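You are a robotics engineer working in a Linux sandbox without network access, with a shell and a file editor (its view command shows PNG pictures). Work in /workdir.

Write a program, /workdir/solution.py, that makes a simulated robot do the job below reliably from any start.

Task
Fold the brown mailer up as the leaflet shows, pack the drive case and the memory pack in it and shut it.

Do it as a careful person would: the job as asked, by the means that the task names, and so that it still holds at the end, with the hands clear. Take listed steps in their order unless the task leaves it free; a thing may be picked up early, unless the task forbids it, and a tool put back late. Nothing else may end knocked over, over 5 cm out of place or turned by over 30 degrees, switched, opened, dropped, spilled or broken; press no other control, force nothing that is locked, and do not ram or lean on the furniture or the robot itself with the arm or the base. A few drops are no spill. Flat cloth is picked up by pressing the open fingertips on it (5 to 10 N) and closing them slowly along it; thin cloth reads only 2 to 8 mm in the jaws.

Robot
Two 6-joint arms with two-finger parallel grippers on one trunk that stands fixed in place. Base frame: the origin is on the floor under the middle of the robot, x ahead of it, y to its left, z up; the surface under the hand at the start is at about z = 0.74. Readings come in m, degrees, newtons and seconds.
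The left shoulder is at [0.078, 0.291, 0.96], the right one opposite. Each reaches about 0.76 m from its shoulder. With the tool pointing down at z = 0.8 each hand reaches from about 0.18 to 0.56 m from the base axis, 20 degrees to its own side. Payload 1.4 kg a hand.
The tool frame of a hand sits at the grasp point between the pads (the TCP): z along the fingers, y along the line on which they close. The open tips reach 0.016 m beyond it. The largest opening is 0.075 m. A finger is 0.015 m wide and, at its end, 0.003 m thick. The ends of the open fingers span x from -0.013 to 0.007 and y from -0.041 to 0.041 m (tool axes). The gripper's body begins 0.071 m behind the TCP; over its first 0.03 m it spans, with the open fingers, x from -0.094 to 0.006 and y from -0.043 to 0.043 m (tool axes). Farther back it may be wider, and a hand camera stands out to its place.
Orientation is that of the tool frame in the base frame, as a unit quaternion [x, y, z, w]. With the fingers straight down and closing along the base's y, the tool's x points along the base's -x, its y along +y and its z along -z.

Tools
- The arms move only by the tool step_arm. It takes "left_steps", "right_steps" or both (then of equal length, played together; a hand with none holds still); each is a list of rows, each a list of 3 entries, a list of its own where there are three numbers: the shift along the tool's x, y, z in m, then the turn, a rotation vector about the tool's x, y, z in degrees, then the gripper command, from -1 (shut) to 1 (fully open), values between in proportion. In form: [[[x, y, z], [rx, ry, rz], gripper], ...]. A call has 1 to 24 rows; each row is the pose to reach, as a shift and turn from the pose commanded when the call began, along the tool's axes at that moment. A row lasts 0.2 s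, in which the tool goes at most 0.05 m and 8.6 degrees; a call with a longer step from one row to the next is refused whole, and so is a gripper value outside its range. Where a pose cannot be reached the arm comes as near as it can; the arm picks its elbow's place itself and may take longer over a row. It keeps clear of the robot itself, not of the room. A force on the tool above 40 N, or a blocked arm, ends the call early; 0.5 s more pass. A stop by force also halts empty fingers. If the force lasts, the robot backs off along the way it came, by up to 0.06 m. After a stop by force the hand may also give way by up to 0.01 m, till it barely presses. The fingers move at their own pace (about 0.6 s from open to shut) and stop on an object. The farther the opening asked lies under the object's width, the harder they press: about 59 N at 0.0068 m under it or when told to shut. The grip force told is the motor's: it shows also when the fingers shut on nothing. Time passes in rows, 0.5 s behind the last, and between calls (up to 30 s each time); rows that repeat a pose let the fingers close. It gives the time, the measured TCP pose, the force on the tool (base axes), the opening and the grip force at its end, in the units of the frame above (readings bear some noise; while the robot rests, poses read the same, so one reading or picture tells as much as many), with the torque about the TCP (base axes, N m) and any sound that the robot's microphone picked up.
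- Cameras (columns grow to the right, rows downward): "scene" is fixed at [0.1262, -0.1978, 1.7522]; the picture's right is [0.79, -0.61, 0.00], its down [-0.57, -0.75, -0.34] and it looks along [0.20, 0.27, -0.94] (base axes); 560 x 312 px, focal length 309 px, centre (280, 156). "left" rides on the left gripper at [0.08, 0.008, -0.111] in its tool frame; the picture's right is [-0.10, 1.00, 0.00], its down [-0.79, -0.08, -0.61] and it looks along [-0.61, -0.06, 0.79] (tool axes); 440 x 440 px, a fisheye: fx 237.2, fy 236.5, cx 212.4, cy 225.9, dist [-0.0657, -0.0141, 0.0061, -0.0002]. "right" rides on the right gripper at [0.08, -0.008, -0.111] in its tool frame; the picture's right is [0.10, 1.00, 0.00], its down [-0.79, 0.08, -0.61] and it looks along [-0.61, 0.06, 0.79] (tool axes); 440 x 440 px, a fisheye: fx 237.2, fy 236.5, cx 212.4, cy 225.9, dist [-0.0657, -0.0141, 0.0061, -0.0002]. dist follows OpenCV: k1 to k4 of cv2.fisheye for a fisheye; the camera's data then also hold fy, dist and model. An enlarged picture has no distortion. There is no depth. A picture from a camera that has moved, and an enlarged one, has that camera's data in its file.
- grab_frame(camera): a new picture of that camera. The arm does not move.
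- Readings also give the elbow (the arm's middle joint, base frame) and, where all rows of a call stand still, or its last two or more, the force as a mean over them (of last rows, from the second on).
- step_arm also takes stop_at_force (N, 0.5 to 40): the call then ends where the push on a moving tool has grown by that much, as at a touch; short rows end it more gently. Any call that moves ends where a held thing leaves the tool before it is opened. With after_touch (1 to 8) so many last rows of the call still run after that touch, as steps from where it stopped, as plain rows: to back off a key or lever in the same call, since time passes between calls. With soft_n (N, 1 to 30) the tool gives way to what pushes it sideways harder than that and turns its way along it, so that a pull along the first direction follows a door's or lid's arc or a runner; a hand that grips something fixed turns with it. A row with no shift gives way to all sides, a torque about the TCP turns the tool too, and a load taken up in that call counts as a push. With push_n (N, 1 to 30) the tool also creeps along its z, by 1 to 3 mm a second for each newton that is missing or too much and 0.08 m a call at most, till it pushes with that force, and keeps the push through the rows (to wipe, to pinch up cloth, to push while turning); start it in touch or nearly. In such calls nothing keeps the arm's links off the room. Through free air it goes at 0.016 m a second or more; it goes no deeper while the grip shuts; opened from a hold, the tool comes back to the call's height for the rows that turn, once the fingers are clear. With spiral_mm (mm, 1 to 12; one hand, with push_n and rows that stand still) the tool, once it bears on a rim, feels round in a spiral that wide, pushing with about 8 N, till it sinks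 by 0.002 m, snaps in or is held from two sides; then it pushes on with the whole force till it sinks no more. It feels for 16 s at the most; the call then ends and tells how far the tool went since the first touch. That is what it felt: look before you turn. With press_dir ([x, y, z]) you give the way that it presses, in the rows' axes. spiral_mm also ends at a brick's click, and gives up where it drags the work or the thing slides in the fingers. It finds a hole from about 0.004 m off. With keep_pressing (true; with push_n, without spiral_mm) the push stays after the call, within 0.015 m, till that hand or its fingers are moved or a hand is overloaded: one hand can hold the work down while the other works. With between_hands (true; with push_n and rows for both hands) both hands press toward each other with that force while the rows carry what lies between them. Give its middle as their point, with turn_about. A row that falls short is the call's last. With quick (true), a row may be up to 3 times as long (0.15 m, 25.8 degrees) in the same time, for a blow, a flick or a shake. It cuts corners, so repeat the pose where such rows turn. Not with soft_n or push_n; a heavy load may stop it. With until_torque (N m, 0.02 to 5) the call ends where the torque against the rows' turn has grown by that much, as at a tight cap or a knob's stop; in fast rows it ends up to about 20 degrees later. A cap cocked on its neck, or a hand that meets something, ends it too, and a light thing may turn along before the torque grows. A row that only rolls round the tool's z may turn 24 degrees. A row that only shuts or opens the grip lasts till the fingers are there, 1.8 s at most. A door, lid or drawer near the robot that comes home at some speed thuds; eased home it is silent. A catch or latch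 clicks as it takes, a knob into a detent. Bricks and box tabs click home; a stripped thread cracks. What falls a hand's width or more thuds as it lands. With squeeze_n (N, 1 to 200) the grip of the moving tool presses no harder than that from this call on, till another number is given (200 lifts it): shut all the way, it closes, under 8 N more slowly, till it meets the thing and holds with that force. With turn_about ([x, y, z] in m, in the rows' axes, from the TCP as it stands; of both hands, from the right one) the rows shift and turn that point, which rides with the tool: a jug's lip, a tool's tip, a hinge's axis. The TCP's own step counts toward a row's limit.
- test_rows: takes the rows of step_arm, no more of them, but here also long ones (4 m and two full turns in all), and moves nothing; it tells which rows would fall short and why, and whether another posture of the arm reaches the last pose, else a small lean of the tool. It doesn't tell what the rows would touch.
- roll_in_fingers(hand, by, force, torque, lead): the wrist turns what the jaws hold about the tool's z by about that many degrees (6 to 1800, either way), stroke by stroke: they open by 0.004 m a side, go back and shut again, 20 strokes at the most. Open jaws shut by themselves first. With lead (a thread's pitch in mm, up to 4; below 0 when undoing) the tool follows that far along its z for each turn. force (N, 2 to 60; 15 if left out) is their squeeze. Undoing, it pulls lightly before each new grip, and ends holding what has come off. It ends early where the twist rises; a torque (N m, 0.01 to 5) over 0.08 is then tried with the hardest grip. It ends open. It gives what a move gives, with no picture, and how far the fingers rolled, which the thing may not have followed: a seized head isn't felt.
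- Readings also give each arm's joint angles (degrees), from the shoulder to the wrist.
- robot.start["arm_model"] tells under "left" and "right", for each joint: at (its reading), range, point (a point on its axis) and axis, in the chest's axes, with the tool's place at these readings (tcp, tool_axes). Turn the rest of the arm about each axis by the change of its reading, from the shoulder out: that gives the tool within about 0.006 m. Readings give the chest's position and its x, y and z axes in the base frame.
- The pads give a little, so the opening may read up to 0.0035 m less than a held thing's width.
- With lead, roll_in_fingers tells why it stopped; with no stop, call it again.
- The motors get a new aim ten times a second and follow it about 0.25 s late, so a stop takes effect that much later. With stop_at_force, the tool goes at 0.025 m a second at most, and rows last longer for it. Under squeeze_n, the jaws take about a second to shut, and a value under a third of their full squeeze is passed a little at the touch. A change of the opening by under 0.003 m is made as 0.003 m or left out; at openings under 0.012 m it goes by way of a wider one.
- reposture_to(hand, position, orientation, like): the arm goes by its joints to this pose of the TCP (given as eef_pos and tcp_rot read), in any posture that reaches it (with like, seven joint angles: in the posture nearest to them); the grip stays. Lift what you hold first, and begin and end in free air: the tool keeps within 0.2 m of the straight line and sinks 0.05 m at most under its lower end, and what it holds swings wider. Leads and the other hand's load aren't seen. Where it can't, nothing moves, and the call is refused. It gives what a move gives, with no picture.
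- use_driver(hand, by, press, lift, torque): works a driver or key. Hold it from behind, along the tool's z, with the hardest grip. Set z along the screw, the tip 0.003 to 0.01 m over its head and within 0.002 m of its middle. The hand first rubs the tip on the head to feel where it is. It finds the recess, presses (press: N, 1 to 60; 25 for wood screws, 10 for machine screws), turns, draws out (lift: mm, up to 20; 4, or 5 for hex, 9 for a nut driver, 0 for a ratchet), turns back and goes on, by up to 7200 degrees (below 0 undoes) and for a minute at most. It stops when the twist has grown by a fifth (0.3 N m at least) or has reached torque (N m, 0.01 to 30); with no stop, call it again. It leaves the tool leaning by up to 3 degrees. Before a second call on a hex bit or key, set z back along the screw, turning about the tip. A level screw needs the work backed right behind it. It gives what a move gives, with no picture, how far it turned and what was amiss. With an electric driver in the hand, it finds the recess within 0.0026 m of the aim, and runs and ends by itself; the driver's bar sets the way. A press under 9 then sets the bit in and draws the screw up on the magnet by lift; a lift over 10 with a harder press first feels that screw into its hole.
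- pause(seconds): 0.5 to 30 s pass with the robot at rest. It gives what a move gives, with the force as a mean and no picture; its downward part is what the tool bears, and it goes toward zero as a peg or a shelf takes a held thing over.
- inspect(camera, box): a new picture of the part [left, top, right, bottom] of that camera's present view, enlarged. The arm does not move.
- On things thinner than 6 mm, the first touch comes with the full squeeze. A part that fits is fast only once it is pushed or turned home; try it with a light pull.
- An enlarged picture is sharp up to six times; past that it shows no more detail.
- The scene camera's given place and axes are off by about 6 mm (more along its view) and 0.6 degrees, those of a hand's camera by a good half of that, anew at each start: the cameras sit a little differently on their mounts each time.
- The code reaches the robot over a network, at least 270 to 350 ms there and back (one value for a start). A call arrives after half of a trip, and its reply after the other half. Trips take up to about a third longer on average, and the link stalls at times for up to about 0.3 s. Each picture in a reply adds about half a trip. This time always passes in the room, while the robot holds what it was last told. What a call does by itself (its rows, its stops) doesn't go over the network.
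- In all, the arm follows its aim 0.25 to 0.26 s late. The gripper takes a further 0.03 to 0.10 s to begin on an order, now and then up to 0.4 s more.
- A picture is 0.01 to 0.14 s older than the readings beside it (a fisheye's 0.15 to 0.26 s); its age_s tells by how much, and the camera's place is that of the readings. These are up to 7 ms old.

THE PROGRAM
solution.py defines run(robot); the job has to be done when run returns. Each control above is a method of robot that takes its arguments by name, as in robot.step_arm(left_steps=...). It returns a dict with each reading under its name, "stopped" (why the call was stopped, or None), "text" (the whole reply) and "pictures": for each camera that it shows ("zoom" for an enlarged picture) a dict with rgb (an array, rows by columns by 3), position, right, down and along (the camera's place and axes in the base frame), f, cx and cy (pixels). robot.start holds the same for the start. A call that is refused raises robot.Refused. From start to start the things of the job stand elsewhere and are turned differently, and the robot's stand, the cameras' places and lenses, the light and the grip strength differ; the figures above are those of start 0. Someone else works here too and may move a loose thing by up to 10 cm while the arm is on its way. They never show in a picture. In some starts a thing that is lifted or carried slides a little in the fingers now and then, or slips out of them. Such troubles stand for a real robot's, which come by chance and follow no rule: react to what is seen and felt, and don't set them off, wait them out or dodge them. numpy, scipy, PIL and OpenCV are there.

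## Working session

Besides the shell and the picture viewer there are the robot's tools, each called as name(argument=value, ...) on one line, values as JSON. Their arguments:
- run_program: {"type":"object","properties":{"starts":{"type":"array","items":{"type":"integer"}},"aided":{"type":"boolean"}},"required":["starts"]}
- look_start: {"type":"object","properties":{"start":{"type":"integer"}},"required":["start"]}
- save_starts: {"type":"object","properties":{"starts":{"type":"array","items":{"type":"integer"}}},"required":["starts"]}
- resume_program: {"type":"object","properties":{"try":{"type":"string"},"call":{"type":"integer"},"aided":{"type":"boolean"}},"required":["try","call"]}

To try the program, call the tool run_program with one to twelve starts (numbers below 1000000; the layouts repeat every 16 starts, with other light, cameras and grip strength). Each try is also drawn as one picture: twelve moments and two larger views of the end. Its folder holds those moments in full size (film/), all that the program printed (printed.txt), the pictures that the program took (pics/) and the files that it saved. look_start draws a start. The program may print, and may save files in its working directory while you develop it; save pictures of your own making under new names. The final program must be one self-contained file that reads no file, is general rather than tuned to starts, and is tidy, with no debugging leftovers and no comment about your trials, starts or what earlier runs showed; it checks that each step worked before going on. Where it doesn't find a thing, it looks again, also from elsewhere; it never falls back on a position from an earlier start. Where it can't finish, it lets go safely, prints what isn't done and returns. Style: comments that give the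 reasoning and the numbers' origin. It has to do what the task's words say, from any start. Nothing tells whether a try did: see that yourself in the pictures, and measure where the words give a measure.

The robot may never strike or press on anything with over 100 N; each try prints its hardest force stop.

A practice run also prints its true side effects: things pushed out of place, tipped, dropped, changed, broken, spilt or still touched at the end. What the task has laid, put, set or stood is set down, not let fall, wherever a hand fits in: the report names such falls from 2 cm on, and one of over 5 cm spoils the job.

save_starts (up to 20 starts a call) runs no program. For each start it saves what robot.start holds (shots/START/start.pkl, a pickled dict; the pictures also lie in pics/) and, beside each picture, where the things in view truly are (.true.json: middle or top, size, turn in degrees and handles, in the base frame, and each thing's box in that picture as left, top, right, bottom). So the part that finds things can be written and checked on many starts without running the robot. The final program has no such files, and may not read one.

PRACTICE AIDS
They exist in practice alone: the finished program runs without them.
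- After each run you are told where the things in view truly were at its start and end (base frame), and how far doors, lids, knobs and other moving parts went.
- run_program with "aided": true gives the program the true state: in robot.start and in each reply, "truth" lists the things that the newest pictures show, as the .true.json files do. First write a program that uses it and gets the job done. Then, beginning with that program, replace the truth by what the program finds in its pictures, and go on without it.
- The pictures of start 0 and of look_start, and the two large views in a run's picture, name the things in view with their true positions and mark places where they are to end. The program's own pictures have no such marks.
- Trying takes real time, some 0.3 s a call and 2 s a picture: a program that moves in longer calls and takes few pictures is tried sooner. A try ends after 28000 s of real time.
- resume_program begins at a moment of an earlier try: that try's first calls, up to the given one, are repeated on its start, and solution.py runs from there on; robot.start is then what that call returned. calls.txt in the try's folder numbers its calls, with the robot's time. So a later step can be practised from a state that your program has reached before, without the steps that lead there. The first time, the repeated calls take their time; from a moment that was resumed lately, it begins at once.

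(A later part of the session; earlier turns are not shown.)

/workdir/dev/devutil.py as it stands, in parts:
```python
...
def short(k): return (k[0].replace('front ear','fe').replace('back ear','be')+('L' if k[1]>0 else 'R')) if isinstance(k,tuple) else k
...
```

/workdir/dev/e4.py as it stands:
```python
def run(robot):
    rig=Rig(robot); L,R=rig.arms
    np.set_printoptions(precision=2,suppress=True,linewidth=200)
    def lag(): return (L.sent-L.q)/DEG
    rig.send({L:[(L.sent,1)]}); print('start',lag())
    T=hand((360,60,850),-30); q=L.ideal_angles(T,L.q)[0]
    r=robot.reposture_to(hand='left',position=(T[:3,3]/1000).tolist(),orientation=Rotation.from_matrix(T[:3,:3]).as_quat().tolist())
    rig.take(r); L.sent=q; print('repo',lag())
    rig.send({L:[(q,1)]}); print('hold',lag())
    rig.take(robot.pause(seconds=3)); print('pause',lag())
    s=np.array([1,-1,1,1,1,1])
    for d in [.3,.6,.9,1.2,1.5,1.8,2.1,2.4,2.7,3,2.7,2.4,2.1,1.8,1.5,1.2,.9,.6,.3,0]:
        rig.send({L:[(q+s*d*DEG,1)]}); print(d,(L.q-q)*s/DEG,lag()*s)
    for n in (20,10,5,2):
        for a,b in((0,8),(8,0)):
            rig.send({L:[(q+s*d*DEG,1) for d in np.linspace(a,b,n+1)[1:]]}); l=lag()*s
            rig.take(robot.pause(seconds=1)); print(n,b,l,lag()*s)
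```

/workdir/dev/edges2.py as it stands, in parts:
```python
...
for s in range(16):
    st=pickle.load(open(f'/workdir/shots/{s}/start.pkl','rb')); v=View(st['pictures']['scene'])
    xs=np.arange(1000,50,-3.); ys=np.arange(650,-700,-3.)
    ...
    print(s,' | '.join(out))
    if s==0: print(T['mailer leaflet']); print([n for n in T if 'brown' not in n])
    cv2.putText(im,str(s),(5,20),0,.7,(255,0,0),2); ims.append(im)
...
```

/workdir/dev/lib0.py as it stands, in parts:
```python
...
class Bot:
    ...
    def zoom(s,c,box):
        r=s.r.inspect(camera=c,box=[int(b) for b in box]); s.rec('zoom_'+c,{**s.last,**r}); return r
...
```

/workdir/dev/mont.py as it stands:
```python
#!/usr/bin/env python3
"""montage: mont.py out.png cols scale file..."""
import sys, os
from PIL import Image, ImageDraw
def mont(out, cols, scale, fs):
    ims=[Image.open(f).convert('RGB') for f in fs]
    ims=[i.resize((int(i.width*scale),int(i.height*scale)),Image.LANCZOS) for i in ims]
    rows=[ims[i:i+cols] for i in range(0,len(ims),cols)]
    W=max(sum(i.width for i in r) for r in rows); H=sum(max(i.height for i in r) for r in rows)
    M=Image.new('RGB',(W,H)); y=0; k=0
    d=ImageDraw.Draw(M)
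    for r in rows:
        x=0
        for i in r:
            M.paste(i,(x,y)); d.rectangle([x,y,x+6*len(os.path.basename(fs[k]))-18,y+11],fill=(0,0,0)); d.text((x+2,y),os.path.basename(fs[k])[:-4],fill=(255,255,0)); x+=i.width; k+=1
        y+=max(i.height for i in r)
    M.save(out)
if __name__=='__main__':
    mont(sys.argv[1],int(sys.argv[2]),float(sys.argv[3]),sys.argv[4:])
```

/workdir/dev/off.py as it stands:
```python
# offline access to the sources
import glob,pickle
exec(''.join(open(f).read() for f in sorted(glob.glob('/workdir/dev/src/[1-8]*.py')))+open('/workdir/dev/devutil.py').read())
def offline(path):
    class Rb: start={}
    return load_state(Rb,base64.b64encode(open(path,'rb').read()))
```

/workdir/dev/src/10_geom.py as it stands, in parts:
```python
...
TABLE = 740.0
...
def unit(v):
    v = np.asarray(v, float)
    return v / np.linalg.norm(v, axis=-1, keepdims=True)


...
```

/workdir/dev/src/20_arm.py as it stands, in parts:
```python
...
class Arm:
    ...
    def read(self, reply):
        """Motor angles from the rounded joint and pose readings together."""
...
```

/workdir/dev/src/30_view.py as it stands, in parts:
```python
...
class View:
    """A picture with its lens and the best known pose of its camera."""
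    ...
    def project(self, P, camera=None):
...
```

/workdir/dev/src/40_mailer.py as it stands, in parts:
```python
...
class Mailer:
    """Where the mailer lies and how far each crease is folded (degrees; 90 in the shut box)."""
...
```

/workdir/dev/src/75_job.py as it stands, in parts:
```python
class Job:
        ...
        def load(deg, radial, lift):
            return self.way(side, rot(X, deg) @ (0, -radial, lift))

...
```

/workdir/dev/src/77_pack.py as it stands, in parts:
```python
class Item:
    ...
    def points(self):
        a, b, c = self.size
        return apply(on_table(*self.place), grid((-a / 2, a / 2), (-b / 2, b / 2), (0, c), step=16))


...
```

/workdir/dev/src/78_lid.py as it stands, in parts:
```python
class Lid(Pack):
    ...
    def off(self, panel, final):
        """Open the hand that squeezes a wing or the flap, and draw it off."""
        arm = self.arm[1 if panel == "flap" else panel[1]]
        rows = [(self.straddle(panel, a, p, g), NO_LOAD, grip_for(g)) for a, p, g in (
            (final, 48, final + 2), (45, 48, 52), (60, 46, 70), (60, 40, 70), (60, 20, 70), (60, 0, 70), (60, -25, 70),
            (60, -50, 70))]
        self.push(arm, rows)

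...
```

View /workdir/pics/m.png

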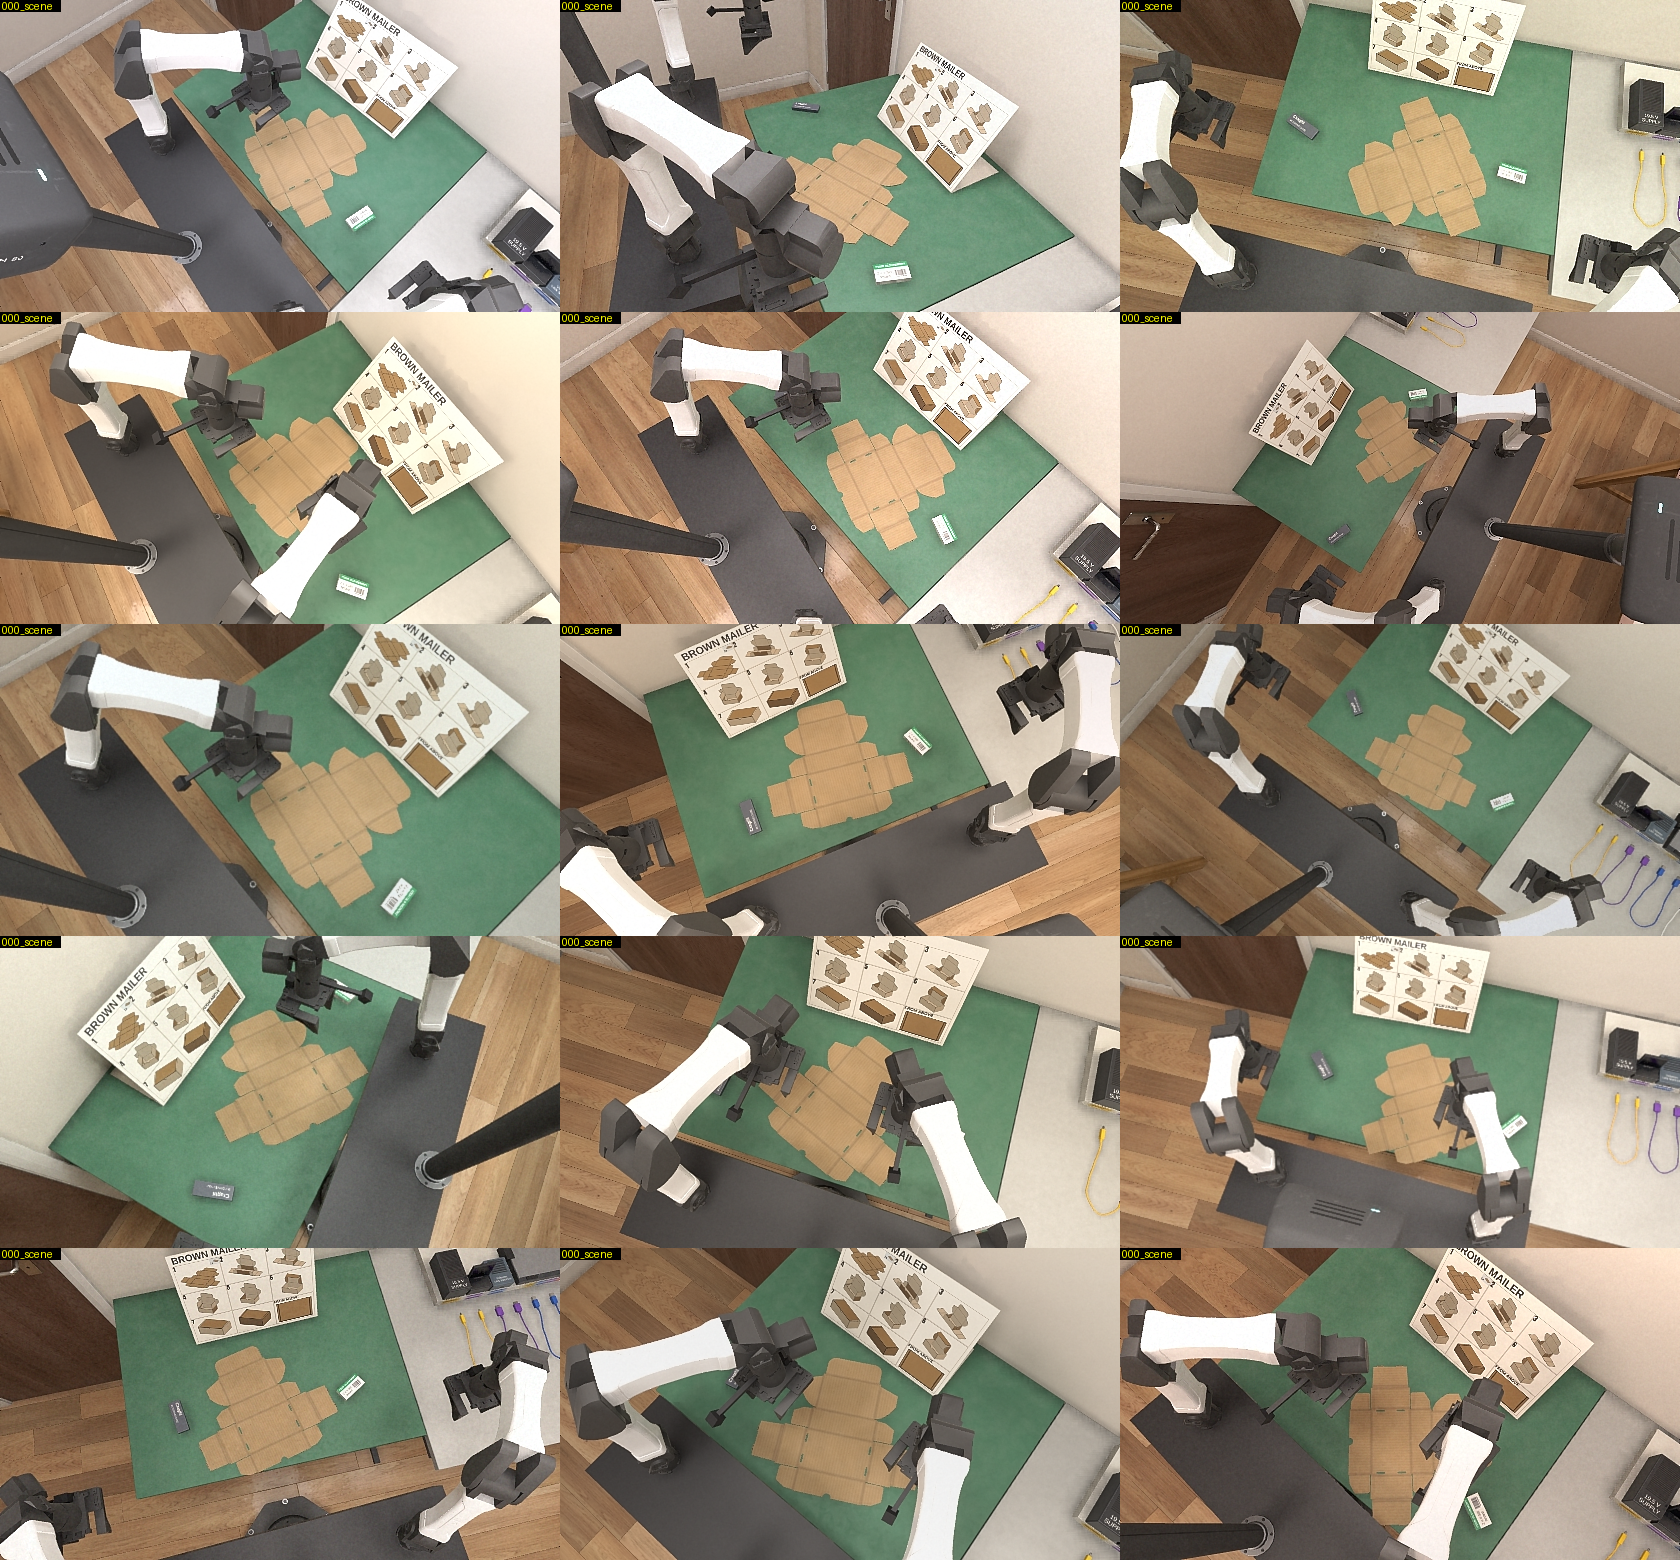

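```bash
cd /workdir; sed -i "s/    if s==0: print(T\['mailer leaflet'\]); print/    if s==0: print/" dev/edges2.py; python3 dev/edges2.py
```

```text
0 brown 354,54,-101 | drive 408,379,37 | memor 419,-237,175
['drive case', 'memory pack']
1 brown 447,-158,-55 | drive 471,293,-29 | memor 501,-435,-10
2 brown 499,-130,33 | drive 515,312,-113 | memor 518,-355,-94
3 brown 383,-11,-83 | drive 408,301,-161 | memor 384,-375,-52
4 brown 452,-68,-100 | drive 388,338,136 | memor 543,-320,-102
5 brown 444,-136,-117 | drive 498,332,-114 | memor 502,-405,39
6 brown 401,-96,-101 | drive 413,238,92 | memor 429,-375,-172
7 brown 348,-15,-97 | drive 354,273,0 | memor 382,-293,-162
8 brown 458,-70,-81 | drive 533,308,57 | memor 542,-396,146
9 brown 341,-98,-129 | drive 426,233,14 | memor 328,-467,-17
10 brown 337,64,-111 | drive 361,390,-5 | memor 409,-260,80
11 brown 366,-89,-58 | drive 458,315,44 | memor 424,-356,-37
12 brown 459,-15,-79 | drive 560,254,-172 | memor 519,-300,-61
13 brown 335,10,-63 | drive 351,369,11 | memor 344,-303,70
14 brown 340,-59,-136 | drive 331,363,44 | memor 355,-350,66
15 brown 358,-137,-48 | drive 315,313,-173 | memor 293,-359,133
```

View /workdir/pics/m.png

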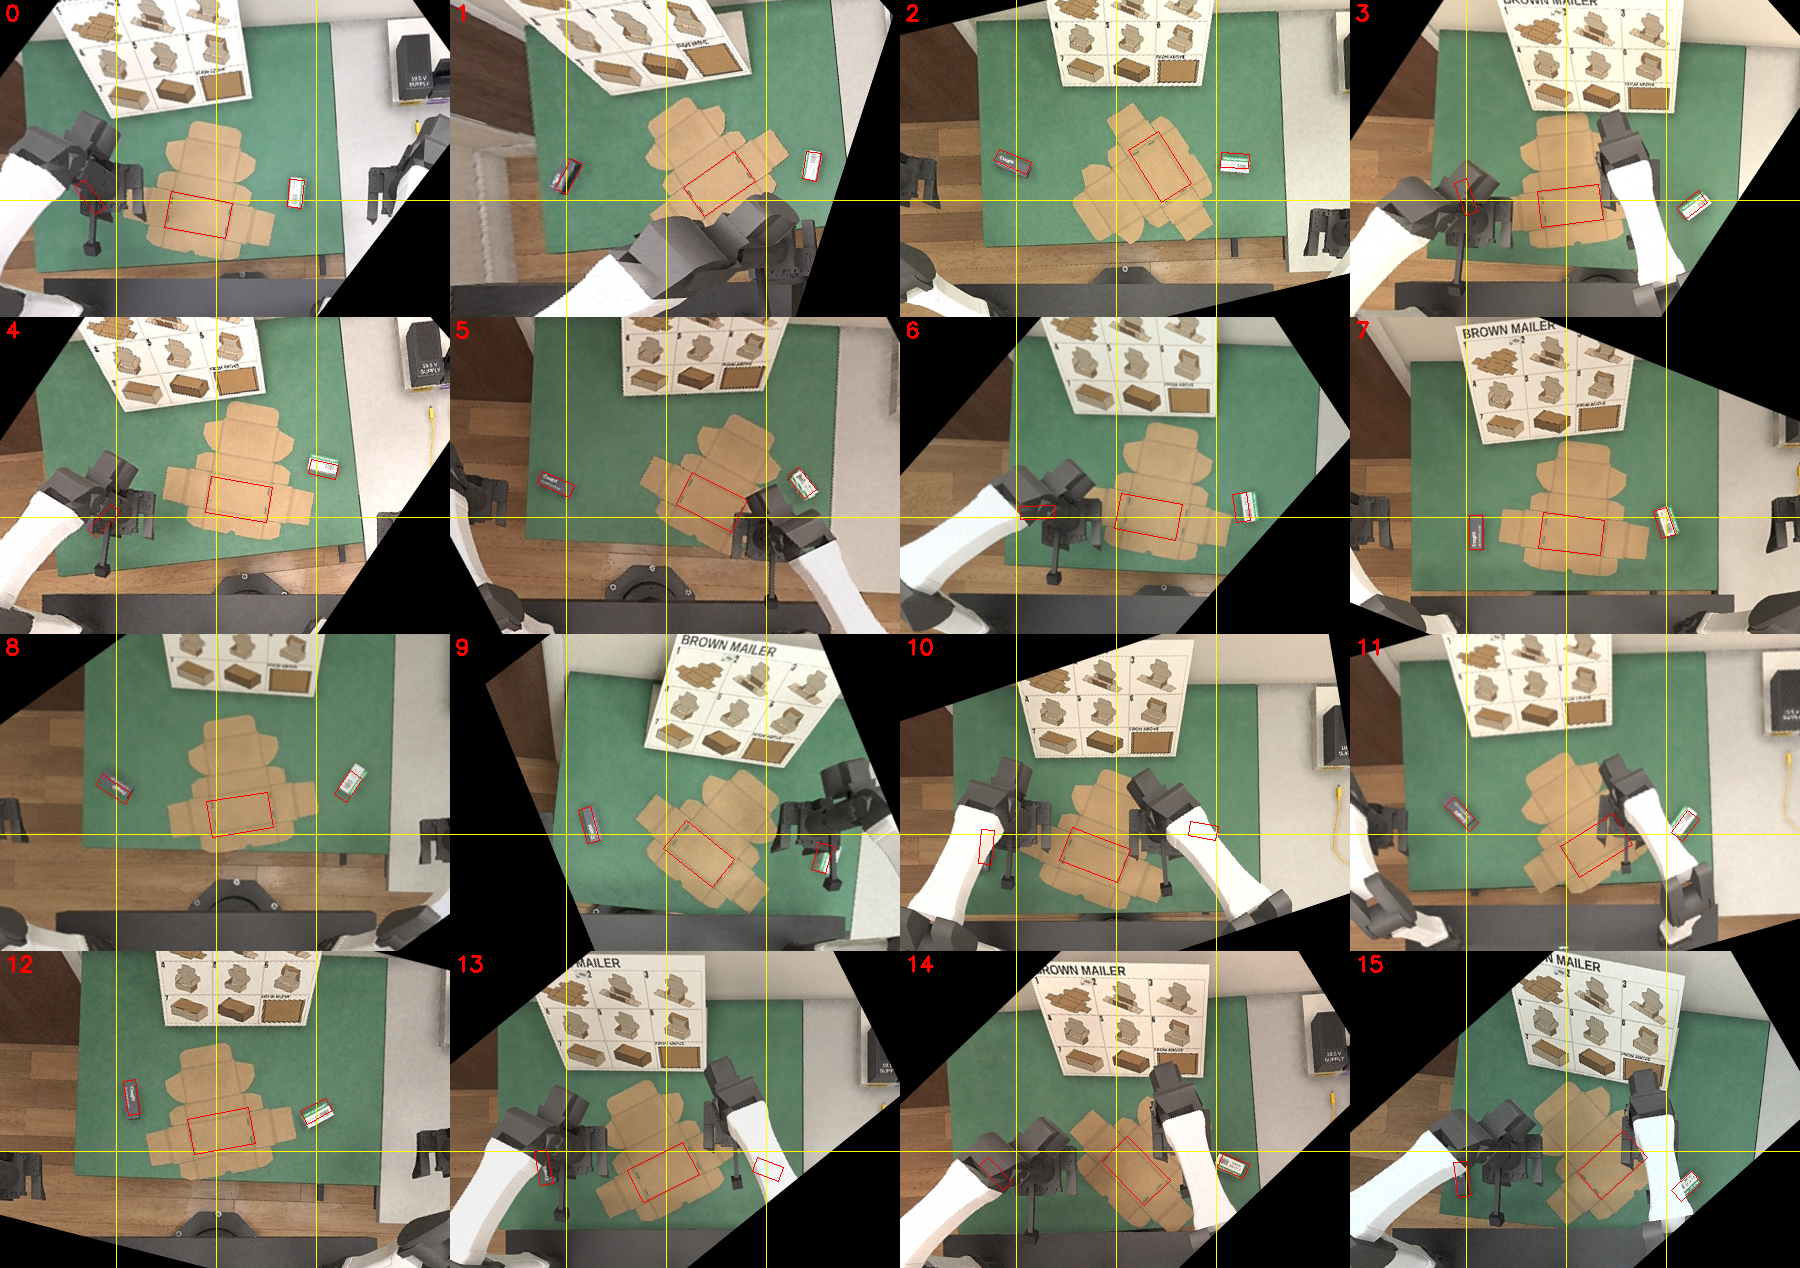

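```bash
cd /workdir; ls runs/0{4,5,6,7}*/pics/*{left,right,zoom}.png 2>/dev/null | awk -F/ '{printf "%s/%s ",substr($2,1,3),$4}'; echo; python3 - <<'E'
exec(open('/workdir/dev/off.py').read())
for f in ('runs/016_start3/s0.pkl','runs/043_start3/s1.pkl','runs/046_start3/s2.pkl'):
    try:
        rig,d=offline(f); print(f,d['box']['place'],{short(k):round(v) for k,v in d['box']['fold'].items() if abs(v)>1})
    except Exception as e: print(f,e)
E
cat dev/e10.py | head -20; grep -l drag dev/e*.py
```

```text
047/160_left.png 047/177_left.png 048/173_left.png 048/180_left.png 048/185_left.png 048/186_zoom.png 048/191_left.png 049/174_left.png 049/187_left.png 049/194_left.png 050/174_left.png 050/187_left.png 050/194_left.png 051/174_left.png 051/192_left.png 052/174_left.png 052/185_left.png 053/160_left.png 053/205_right.png 054/208_right.png 069/254_left.png 071/275_left.png 
runs/016_start3/s0.pkl [375.1 -12.4 -13.6] {}
runs/043_start3/s1.pkl [374.5  -2.4  -9.8] {'front': 31, 'back': 27, 'topL': 6, 'innerL': 27, 'feR': 1}
runs/046_start3/s2.pkl [374.3  -2.3 -10.1] {'front': 86, 'back': 87, 'lid': 2, 'feL': -10, 'beL': -10, 'topL': 6, 'innerL': 27, 'feR': -10, 'beR': -10}
def run(robot):
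    rig,d=load_state(robot,STATE); L,R=rig.arms; box=boxed(d)
    come_down(rig,L,box.hand(1,(-25,-55,THICK),-94,36,-37),24,SHUT); note(rig,box,L,'hold')
    P=PAD*(1,-1,1)
    def ang(k='back'): return truth_of(rig.reply)[tname(k)]['now']
    for name,F,lean,roll in (('F3',3,5,0),('F9',9,5,0),('roll',7,3,1.3)):
        from_truth(box,rig.reply); M=box.frame; out=M[:3,0]
        T=box.hand(-1,(112.3,103,0),-90,lean,180,PAD)
        come_down(rig,R,shifted(T,6*out),2.5,OPEN)
        rig.move({R:[(t,-2.5*Z) for t in stroke(R.goal,T,3)]+[(T,-2.5*Z-f*out) for f in np.linspace(1,F,5)]}); note(rig,box,R,name+' at',P)
        for a in (1,3,5,7,9,11,13,15,18,21,25,30):
            Rr=rot(-M[:3,1],a); sp=58*out
            rig.move({R:[(shifted(box.hand(-1,(112.3,103,0),-90,lean-roll*a,180,PAD),Rr@sp-sp),Rr@(1.5*Z-F*out))]*3})
            p=apply(inv(box.frame),apply(R.true_pose(),P)); 
            print('  ',a,p,box.frame[:3,:3].T@R.force,ang(),ang(('back ear',-1)),'lean',round(np.degrees(np.arcsin(-R.true_pose()[:3,2]@out)),1),R.opening,L.force)
            if a>4 and ang()<1: break
        if ang()>15: break
        rig.move({R:[R.goal]*2+stroke(R.goal,shifted(R.goal,6*out),3)}); rise(rig,R)
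    rig.look(R)
    peek(rig,box)
```

```bash
cd /workdir; python3 dev/mont.py pics/m.png 4 1 runs/047*/pics/160_left.png runs/047*/pics/177_left.png runs/048*/pics/191_left.png runs/053*/pics/205_right.png runs/054*/pics/208_right.png runs/069*/pics/254_left.png runs/071*/pics/275_left.png runs/048*/pics/186_zoom.png
```

```text
(no output)
```

View /workdir/pics/m.png

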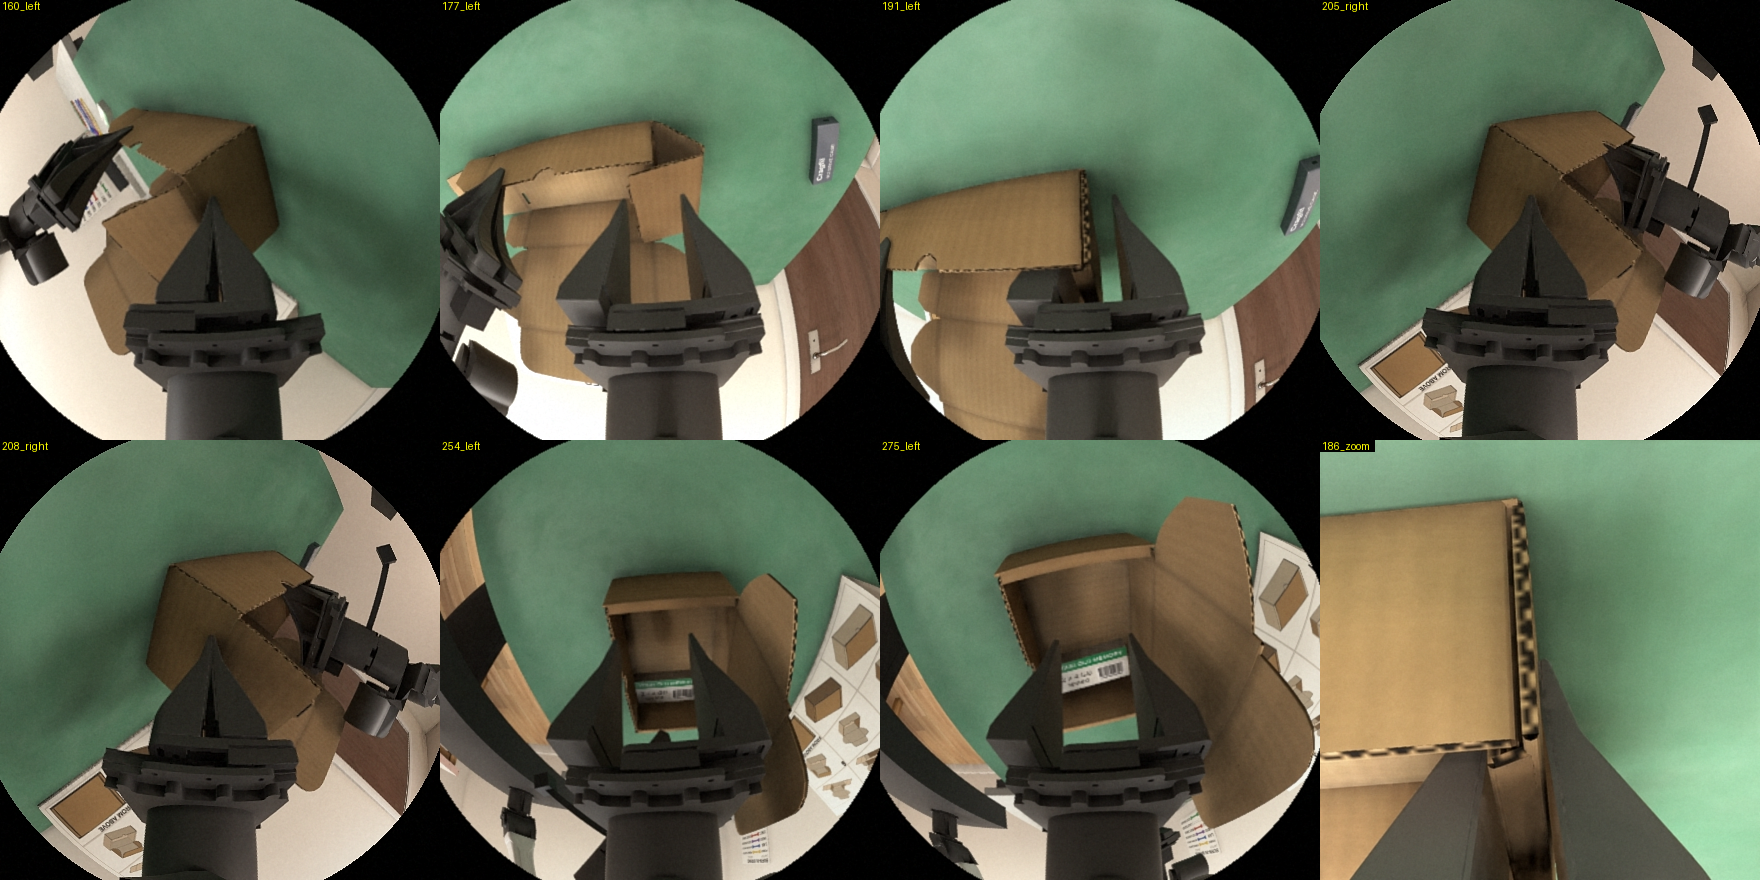

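```bash
cd /workdir; cat runs/048*/pics/186_zoom.json | tr -d ' \n'; echo; ls runs/*/pics/*zoom.png | head; python3 - <<'E'
exec(open('/workdir/dev/off.py').read())
st=pickle.load(open('/workdir/shots/0/start.pkl','rb')); v=View(st['pictures']['scene']); l=v.lens
def ray(u,w): return v.camera[:3,:3]@np.array([(u-l['cx'])/l['f'],(w-l['cy'])/l['f'],1])
o=v.camera[:3,3]
def hit(u,w): r=ray(u,w); return o+r*(TABLE-o[2])/r[2]
a,b=hit(306,78),hit(391,137); e=unit(b-a); r=ray(457,67); t=o+r*((b-o)@e)/(r@e); print(a,b,t-b,np.linalg.norm(b-a))
from PIL import Image
import glob
for f in glob.glob('runs/*/pics/*zoom.png')[:12]: print(f,Image.open(f).size, open(f[:-3]+'json').read().replace(' ','').replace('\n','')[-120:])
for s in range(16):
    st=pickle.load(open(f'/workdir/shots/{s}/start.pkl','rb')); p=st['pictures']['scene']; print(s,np.round(np.array(p['position'])*1000),round(p['f']),np.round(np.array(st['left_eef_pos'])*1000),np.round(np.array(st['right_eef_pos'])*1000))
E
cat dev/e4.py | head -30; grep -n "drag(" dev/e*.py | head -3
```

```text
{"position":[0.2893,0.0854,0.86],"right":[0.0797,0.9967,-0.0109],"down":[0.5317,-0.0332,0.8463],"along":[0.8432,-0.0732,-0.5326],"f":666.8,"cx":193.9,"cy":306.2,"age_s":0.217}
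runs/048_start3/pics/186_zoom.png
[617.8 279.9 740. ] [703. -94. 740.] [-154.9  -35.3  579.6] 383.4685999320154
runs/048_start3/pics/186_zoom.png (440, 440) ,-0.0109],"down":[0.5317,-0.0332,0.8463],"along":[0.8432,-0.0732,-0.5326],"f":666.8,"cx":193.9,"cy":306.2,"age_s":0.217}
0 [ 126. -198. 1752.] 309 [294. 156. 982.] [ 288. -430. 1000.]
1 [ 256. -790. 1527.] 344 [295. 405. 975.] [ 216. -511.  988.]
2 [ 194.  -76. 1873.] 379 [359. 475. 953.] [ 236. -497. 1003.]
3 [ 228. -243. 1752.] 333 [ 253.   99. 1009.] [ 344. -197.  973.]
4 [ 209. -250. 1805.] 337 [307. 136. 953.] [ 248. -477. 1016.]
5 [ 308.  126. 1827.] 243 [366. 464. 954.] [ 289. -167.  992.]
6 [ 148. -287. 1752.] 405 [273.  29. 954.] [ 225. -501. 1021.]
7 [ 133.   66. 1814.] 355 [ 270.  457. 1011.] [ 259. -470. 1021.]
8 [ 285. -115. 1894.] 294 [351. 490. 954.] [ 300. -556.  954.]
9 [ 219.  290. 1762.] 389 [299. 398. 951.] [ 324. -226.  952.]
10 [ 200.   -4. 1772.] 370 [341. 202. 953.] [322. -90. 954.]
11 [  21.  -79. 2112.] 429 [285. 428. 952.] [ 298. -153.  974.]
12 [ 238.    5. 1875.] 364 [268. 454. 980.] [ 320. -536.  954.]
13 [ 204. -129. 1778.] 393 [294. 160. 996.] [ 357. -167.  952.]
14 [ 198. -212. 1784.] 388 [ 260.   78. 1010.] [ 336. -211.  985.]
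15 [ 135. -252. 1791.] 427 [268.  46. 980.] [ 308. -249.  953.]
def run(robot):
    rig=Rig(robot); L,R=rig.arms
    np.set_printoptions(precision=2,suppress=True,linewidth=200)
    def lag(): return (L.sent-L.q)/DEG
    rig.send({L:[(L.sent,1)]}); print('start',lag())
    T=hand((360,60,850),-30); q=L.ideal_angles(T,L.q)[0]
    r=robot.reposture_to(hand='left',position=(T[:3,3]/1000).tolist(),orientation=Rotation.from_matrix(T[:3,:3]).as_quat().tolist())
    rig.take(r); L.sent=q; print('repo',lag())
    rig.send({L:[(q,1)]}); print('hold',lag())
    rig.take(robot.pause(seconds=3)); print('pause',lag())
    s=np.array([1,-1,1,1,1,1])
    for d in [.3,.6,.9,1.2,1.5,1.8,2.1,2.4,2.7,3,2.7,2.4,2.1,1.8,1.5,1.2,.9,.6,.3,0]:
        rig.send({L:[(q+s*d*DEG,1)]}); print(d,(L.q-q)*s/DEG,lag()*s)
    for n in (20,10,5,2):
        for a,b in((0,8),(8,0)):
            rig.send({L:[(q+s*d*DEG,1) for d in np.linspace(a,b,n+1)[1:]]}); l=lag()*s
            rig.take(robot.pause(seconds=1)); print(n,b,l,lag()*s)
```

```bash
cd /workdir; cat > dev/col.py <<'E'
exec(open('/workdir/dev/off.py').read())
import json
st=pickle.load(open('/workdir/shots/1/start.pkl','rb')); v=View(st['pictures']['scene']); l=v.lens
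def ray(u,w): return v.camera[:3,:3]@np.array([(u-l['cx'])/l['f'],(w-l['cy'])/l['f'],1])
o=v.camera[:3,3]
def hit(u,w): r=ray(u,w); return o+r*(TABLE-o[2])/r[2]
a,b=hit(317,118),hit(391,191); e=unit(b-a); r=ray(458,107); t=o+r*((b-o)@e)/(r@e); print(a,b,t-b,np.linalg.norm(b-a),hit(437,172)-b)
np.set_printoptions(precision=2)
for s in range(16):
    st=pickle.load(open(f'/workdir/shots/{s}/start.pkl','rb')); out=[]
    for c in ('scene','left','right'):
        v=View(st['pictures'][c]); f=v.rgb.astype(float)+2; ch=np.log(f[...,[0,2]]/f[...,[1]])
        mat=(v.red/(v.light+60)<-0.08)
        m=np.median(ch[mat],0)
        d=ch-m; card=(d[...,0]>0.6)&(d[...,1]<0.1)&(v.light>200)
        if c=='scene':
            T={t['name']:t for t in (lambda d:d['things'] if isinstance(d,dict) else d)(json.load(open(f'/workdir/shots/{s}/pics/000_scene.true.json')))}
            t=T['brown mailer']; P=Mailer((t['centre'][0]*1000,t['centre'][1]*1000,t['yaw']+90)).points(); uv=v.project(P).astype(int)
            k=np.zeros_like(card); k[uv[:,1].clip(0,311),uv[:,0].clip(0,559)]=1; card&=k
        out.append(f"{m} {np.median(ch[card],0) if card.sum()>200 else ''}")
    print(s,' | '.join(out))
E
python3 dev/col.py
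```

```text
[710.1 156.6 740. ] [ 783.  -247.1  740. ] [155.9  28.1 253.1] 410.2951685786636 [180.9  24.5   0. ]
0 [-0.33 -0.16]  | [-0.39 -0.17] [ 0.22 -0.26] | [-0.37 -0.16] [ 0.24 -0.26]
1 [-0.32 -0.21]  | [-0.29 -0.23] [ 0.33 -0.24] | [-0.29 -0.27] [ 0.33 -0.36]
2 [-0.32 -0.27]  | [-0.29 -0.26] [ 0.33 -0.3 ] | [-0.32 -0.28] [ 0.3  -0.39]
3 [-0.29 -0.27]  | [-0.31 -0.24] [ 0.32 -0.24] | [-0.3  -0.26] [ 0.32 -0.24]
4 [-0.29 -0.23]  | [-0.28 -0.26] [ 0.37 -0.26] | [-0.32 -0.2 ] [ 0.29 -0.3 ]
5 [-0.29 -0.26]  | [-0.28 -0.24] [ 0.34 -0.33] | [-0.29 -0.26] [ 0.33 -0.36]
6 [-0.34 -0.23]  | [-0.33 -0.22] [ 0.28 -0.31] | [-0.28 -0.29] [ 0.34 -0.38]
7 [-0.29 -0.28]  | [-0.32 -0.23] [ 0.3  -0.25] | [-0.38 -0.22] [ 0.23 -0.21]
8 [-0.32 -0.25]  | [-0.29 -0.26] [ 0.32 -0.29] | [-0.32 -0.27] [ 0.3  -0.39]
9 [-0.34 -0.23]  | [-0.34 -0.19] [ 0.27 -0.21] | [-0.34 -0.2 ] [ 0.27 -0.16]
10 [-0.3  -0.26]  | [-0.32 -0.26] [ 0.29 -0.25] | [-0.31 -0.26] [ 0.31 -0.25]
11 [-0.3  -0.24]  | [-0.29 -0.24] [ 0.33 -0.25] | [-0.33 -0.26] [ 0.29 -0.27]
12 [-0.31 -0.23]  | [-0.35 -0.18] [ 0.27 -0.24] | [-0.3  -0.24] [ 0.31 -0.33]
13 [-0.31 -0.24]  | [-0.3  -0.25] [ 0.33 -0.24] | [-0.3  -0.26] [ 0.32 -0.22]
14 [-0.29 -0.26]  | [-0.32 -0.23] [ 0.3  -0.32] | [-0.31 -0.23] [ 0.3  -0.21]
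15 [-0.37 -0.2 ]  | [-0.29 -0.27] [ 0.34 -0.25] | [-0.3  -0.24] [ 0.32 -0.22]
```

```bash
cd /workdir; cat > dev/it0.py <<'E'
exec(open('/workdir/dev/off.py').read())
import json
rows=[[],[],[],[]]
for s in (0,3,6,9,10,13,14,15):
    st=pickle.load(open(f'/workdir/shots/{s}/start.pkl','rb'))
    for i,(c,n) in enumerate((('left','drive case'),('right','memory pack'))):
        v=View(st['pictures'][c]); T={t['name']:t for t in (lambda d:d['things'] if isinstance(d,dict) else d)(json.load(open(f'/workdir/shots/{s}/pics/000_{c}.true.json')))}
        im=np.zeros((220,220,3),np.uint8); m=im.copy()
        if n in T:
            uv=v.project(np.array(T[n]['centre'])*1000)[0]
            im=cv2.resize(cv2.getRectSubPix(v.rgb,(100,100),tuple(uv)),(220,220),interpolation=cv2.INTER_CUBIC)
            f=cv2.GaussianBlur(v.rgb.astype(np.float32),(0,0),.6)+4; ch=np.log(f[...,[0,2]]/f[...,[1]]); med=np.median(ch[(ch[...,0]<-.15)&(ch[...,1]<-.08)],0)
            d=np.linalg.norm(ch-med,axis=2); m=cv2.resize(cv2.getRectSubPix(np.uint8(np.clip(d*500,0,255)),(100,100),tuple(uv)),(220,220))[...,None].repeat(3,2)
            if s==3: print(T[n])
        rows[2*i].append(im); rows[2*i+1].append(m)
cv2.imwrite('pics/m.png',np.vstack([np.hstack(r) for r in rows])[...,::-1])
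E
python3 dev/it0.py
```

```text
{'name': 'drive case', 'centre': [0.408, 0.301, 0.748], 'size': [0.104, 0.038, 0.016], 'yaw': -161.0, 'tilt': 0, 'foot_top_z': [0.74, 0.756], 'box': [300, 169, 328, 221]}
{'name': 'memory pack', 'centre': [0.384, -0.375, 0.748], 'size': [0.084, 0.044, 0.017], 'yaw': -52.0, 'tilt': 0, 'foot_top_z': [0.74, 0.757], 'box': [78, 122, 133, 176]}
```

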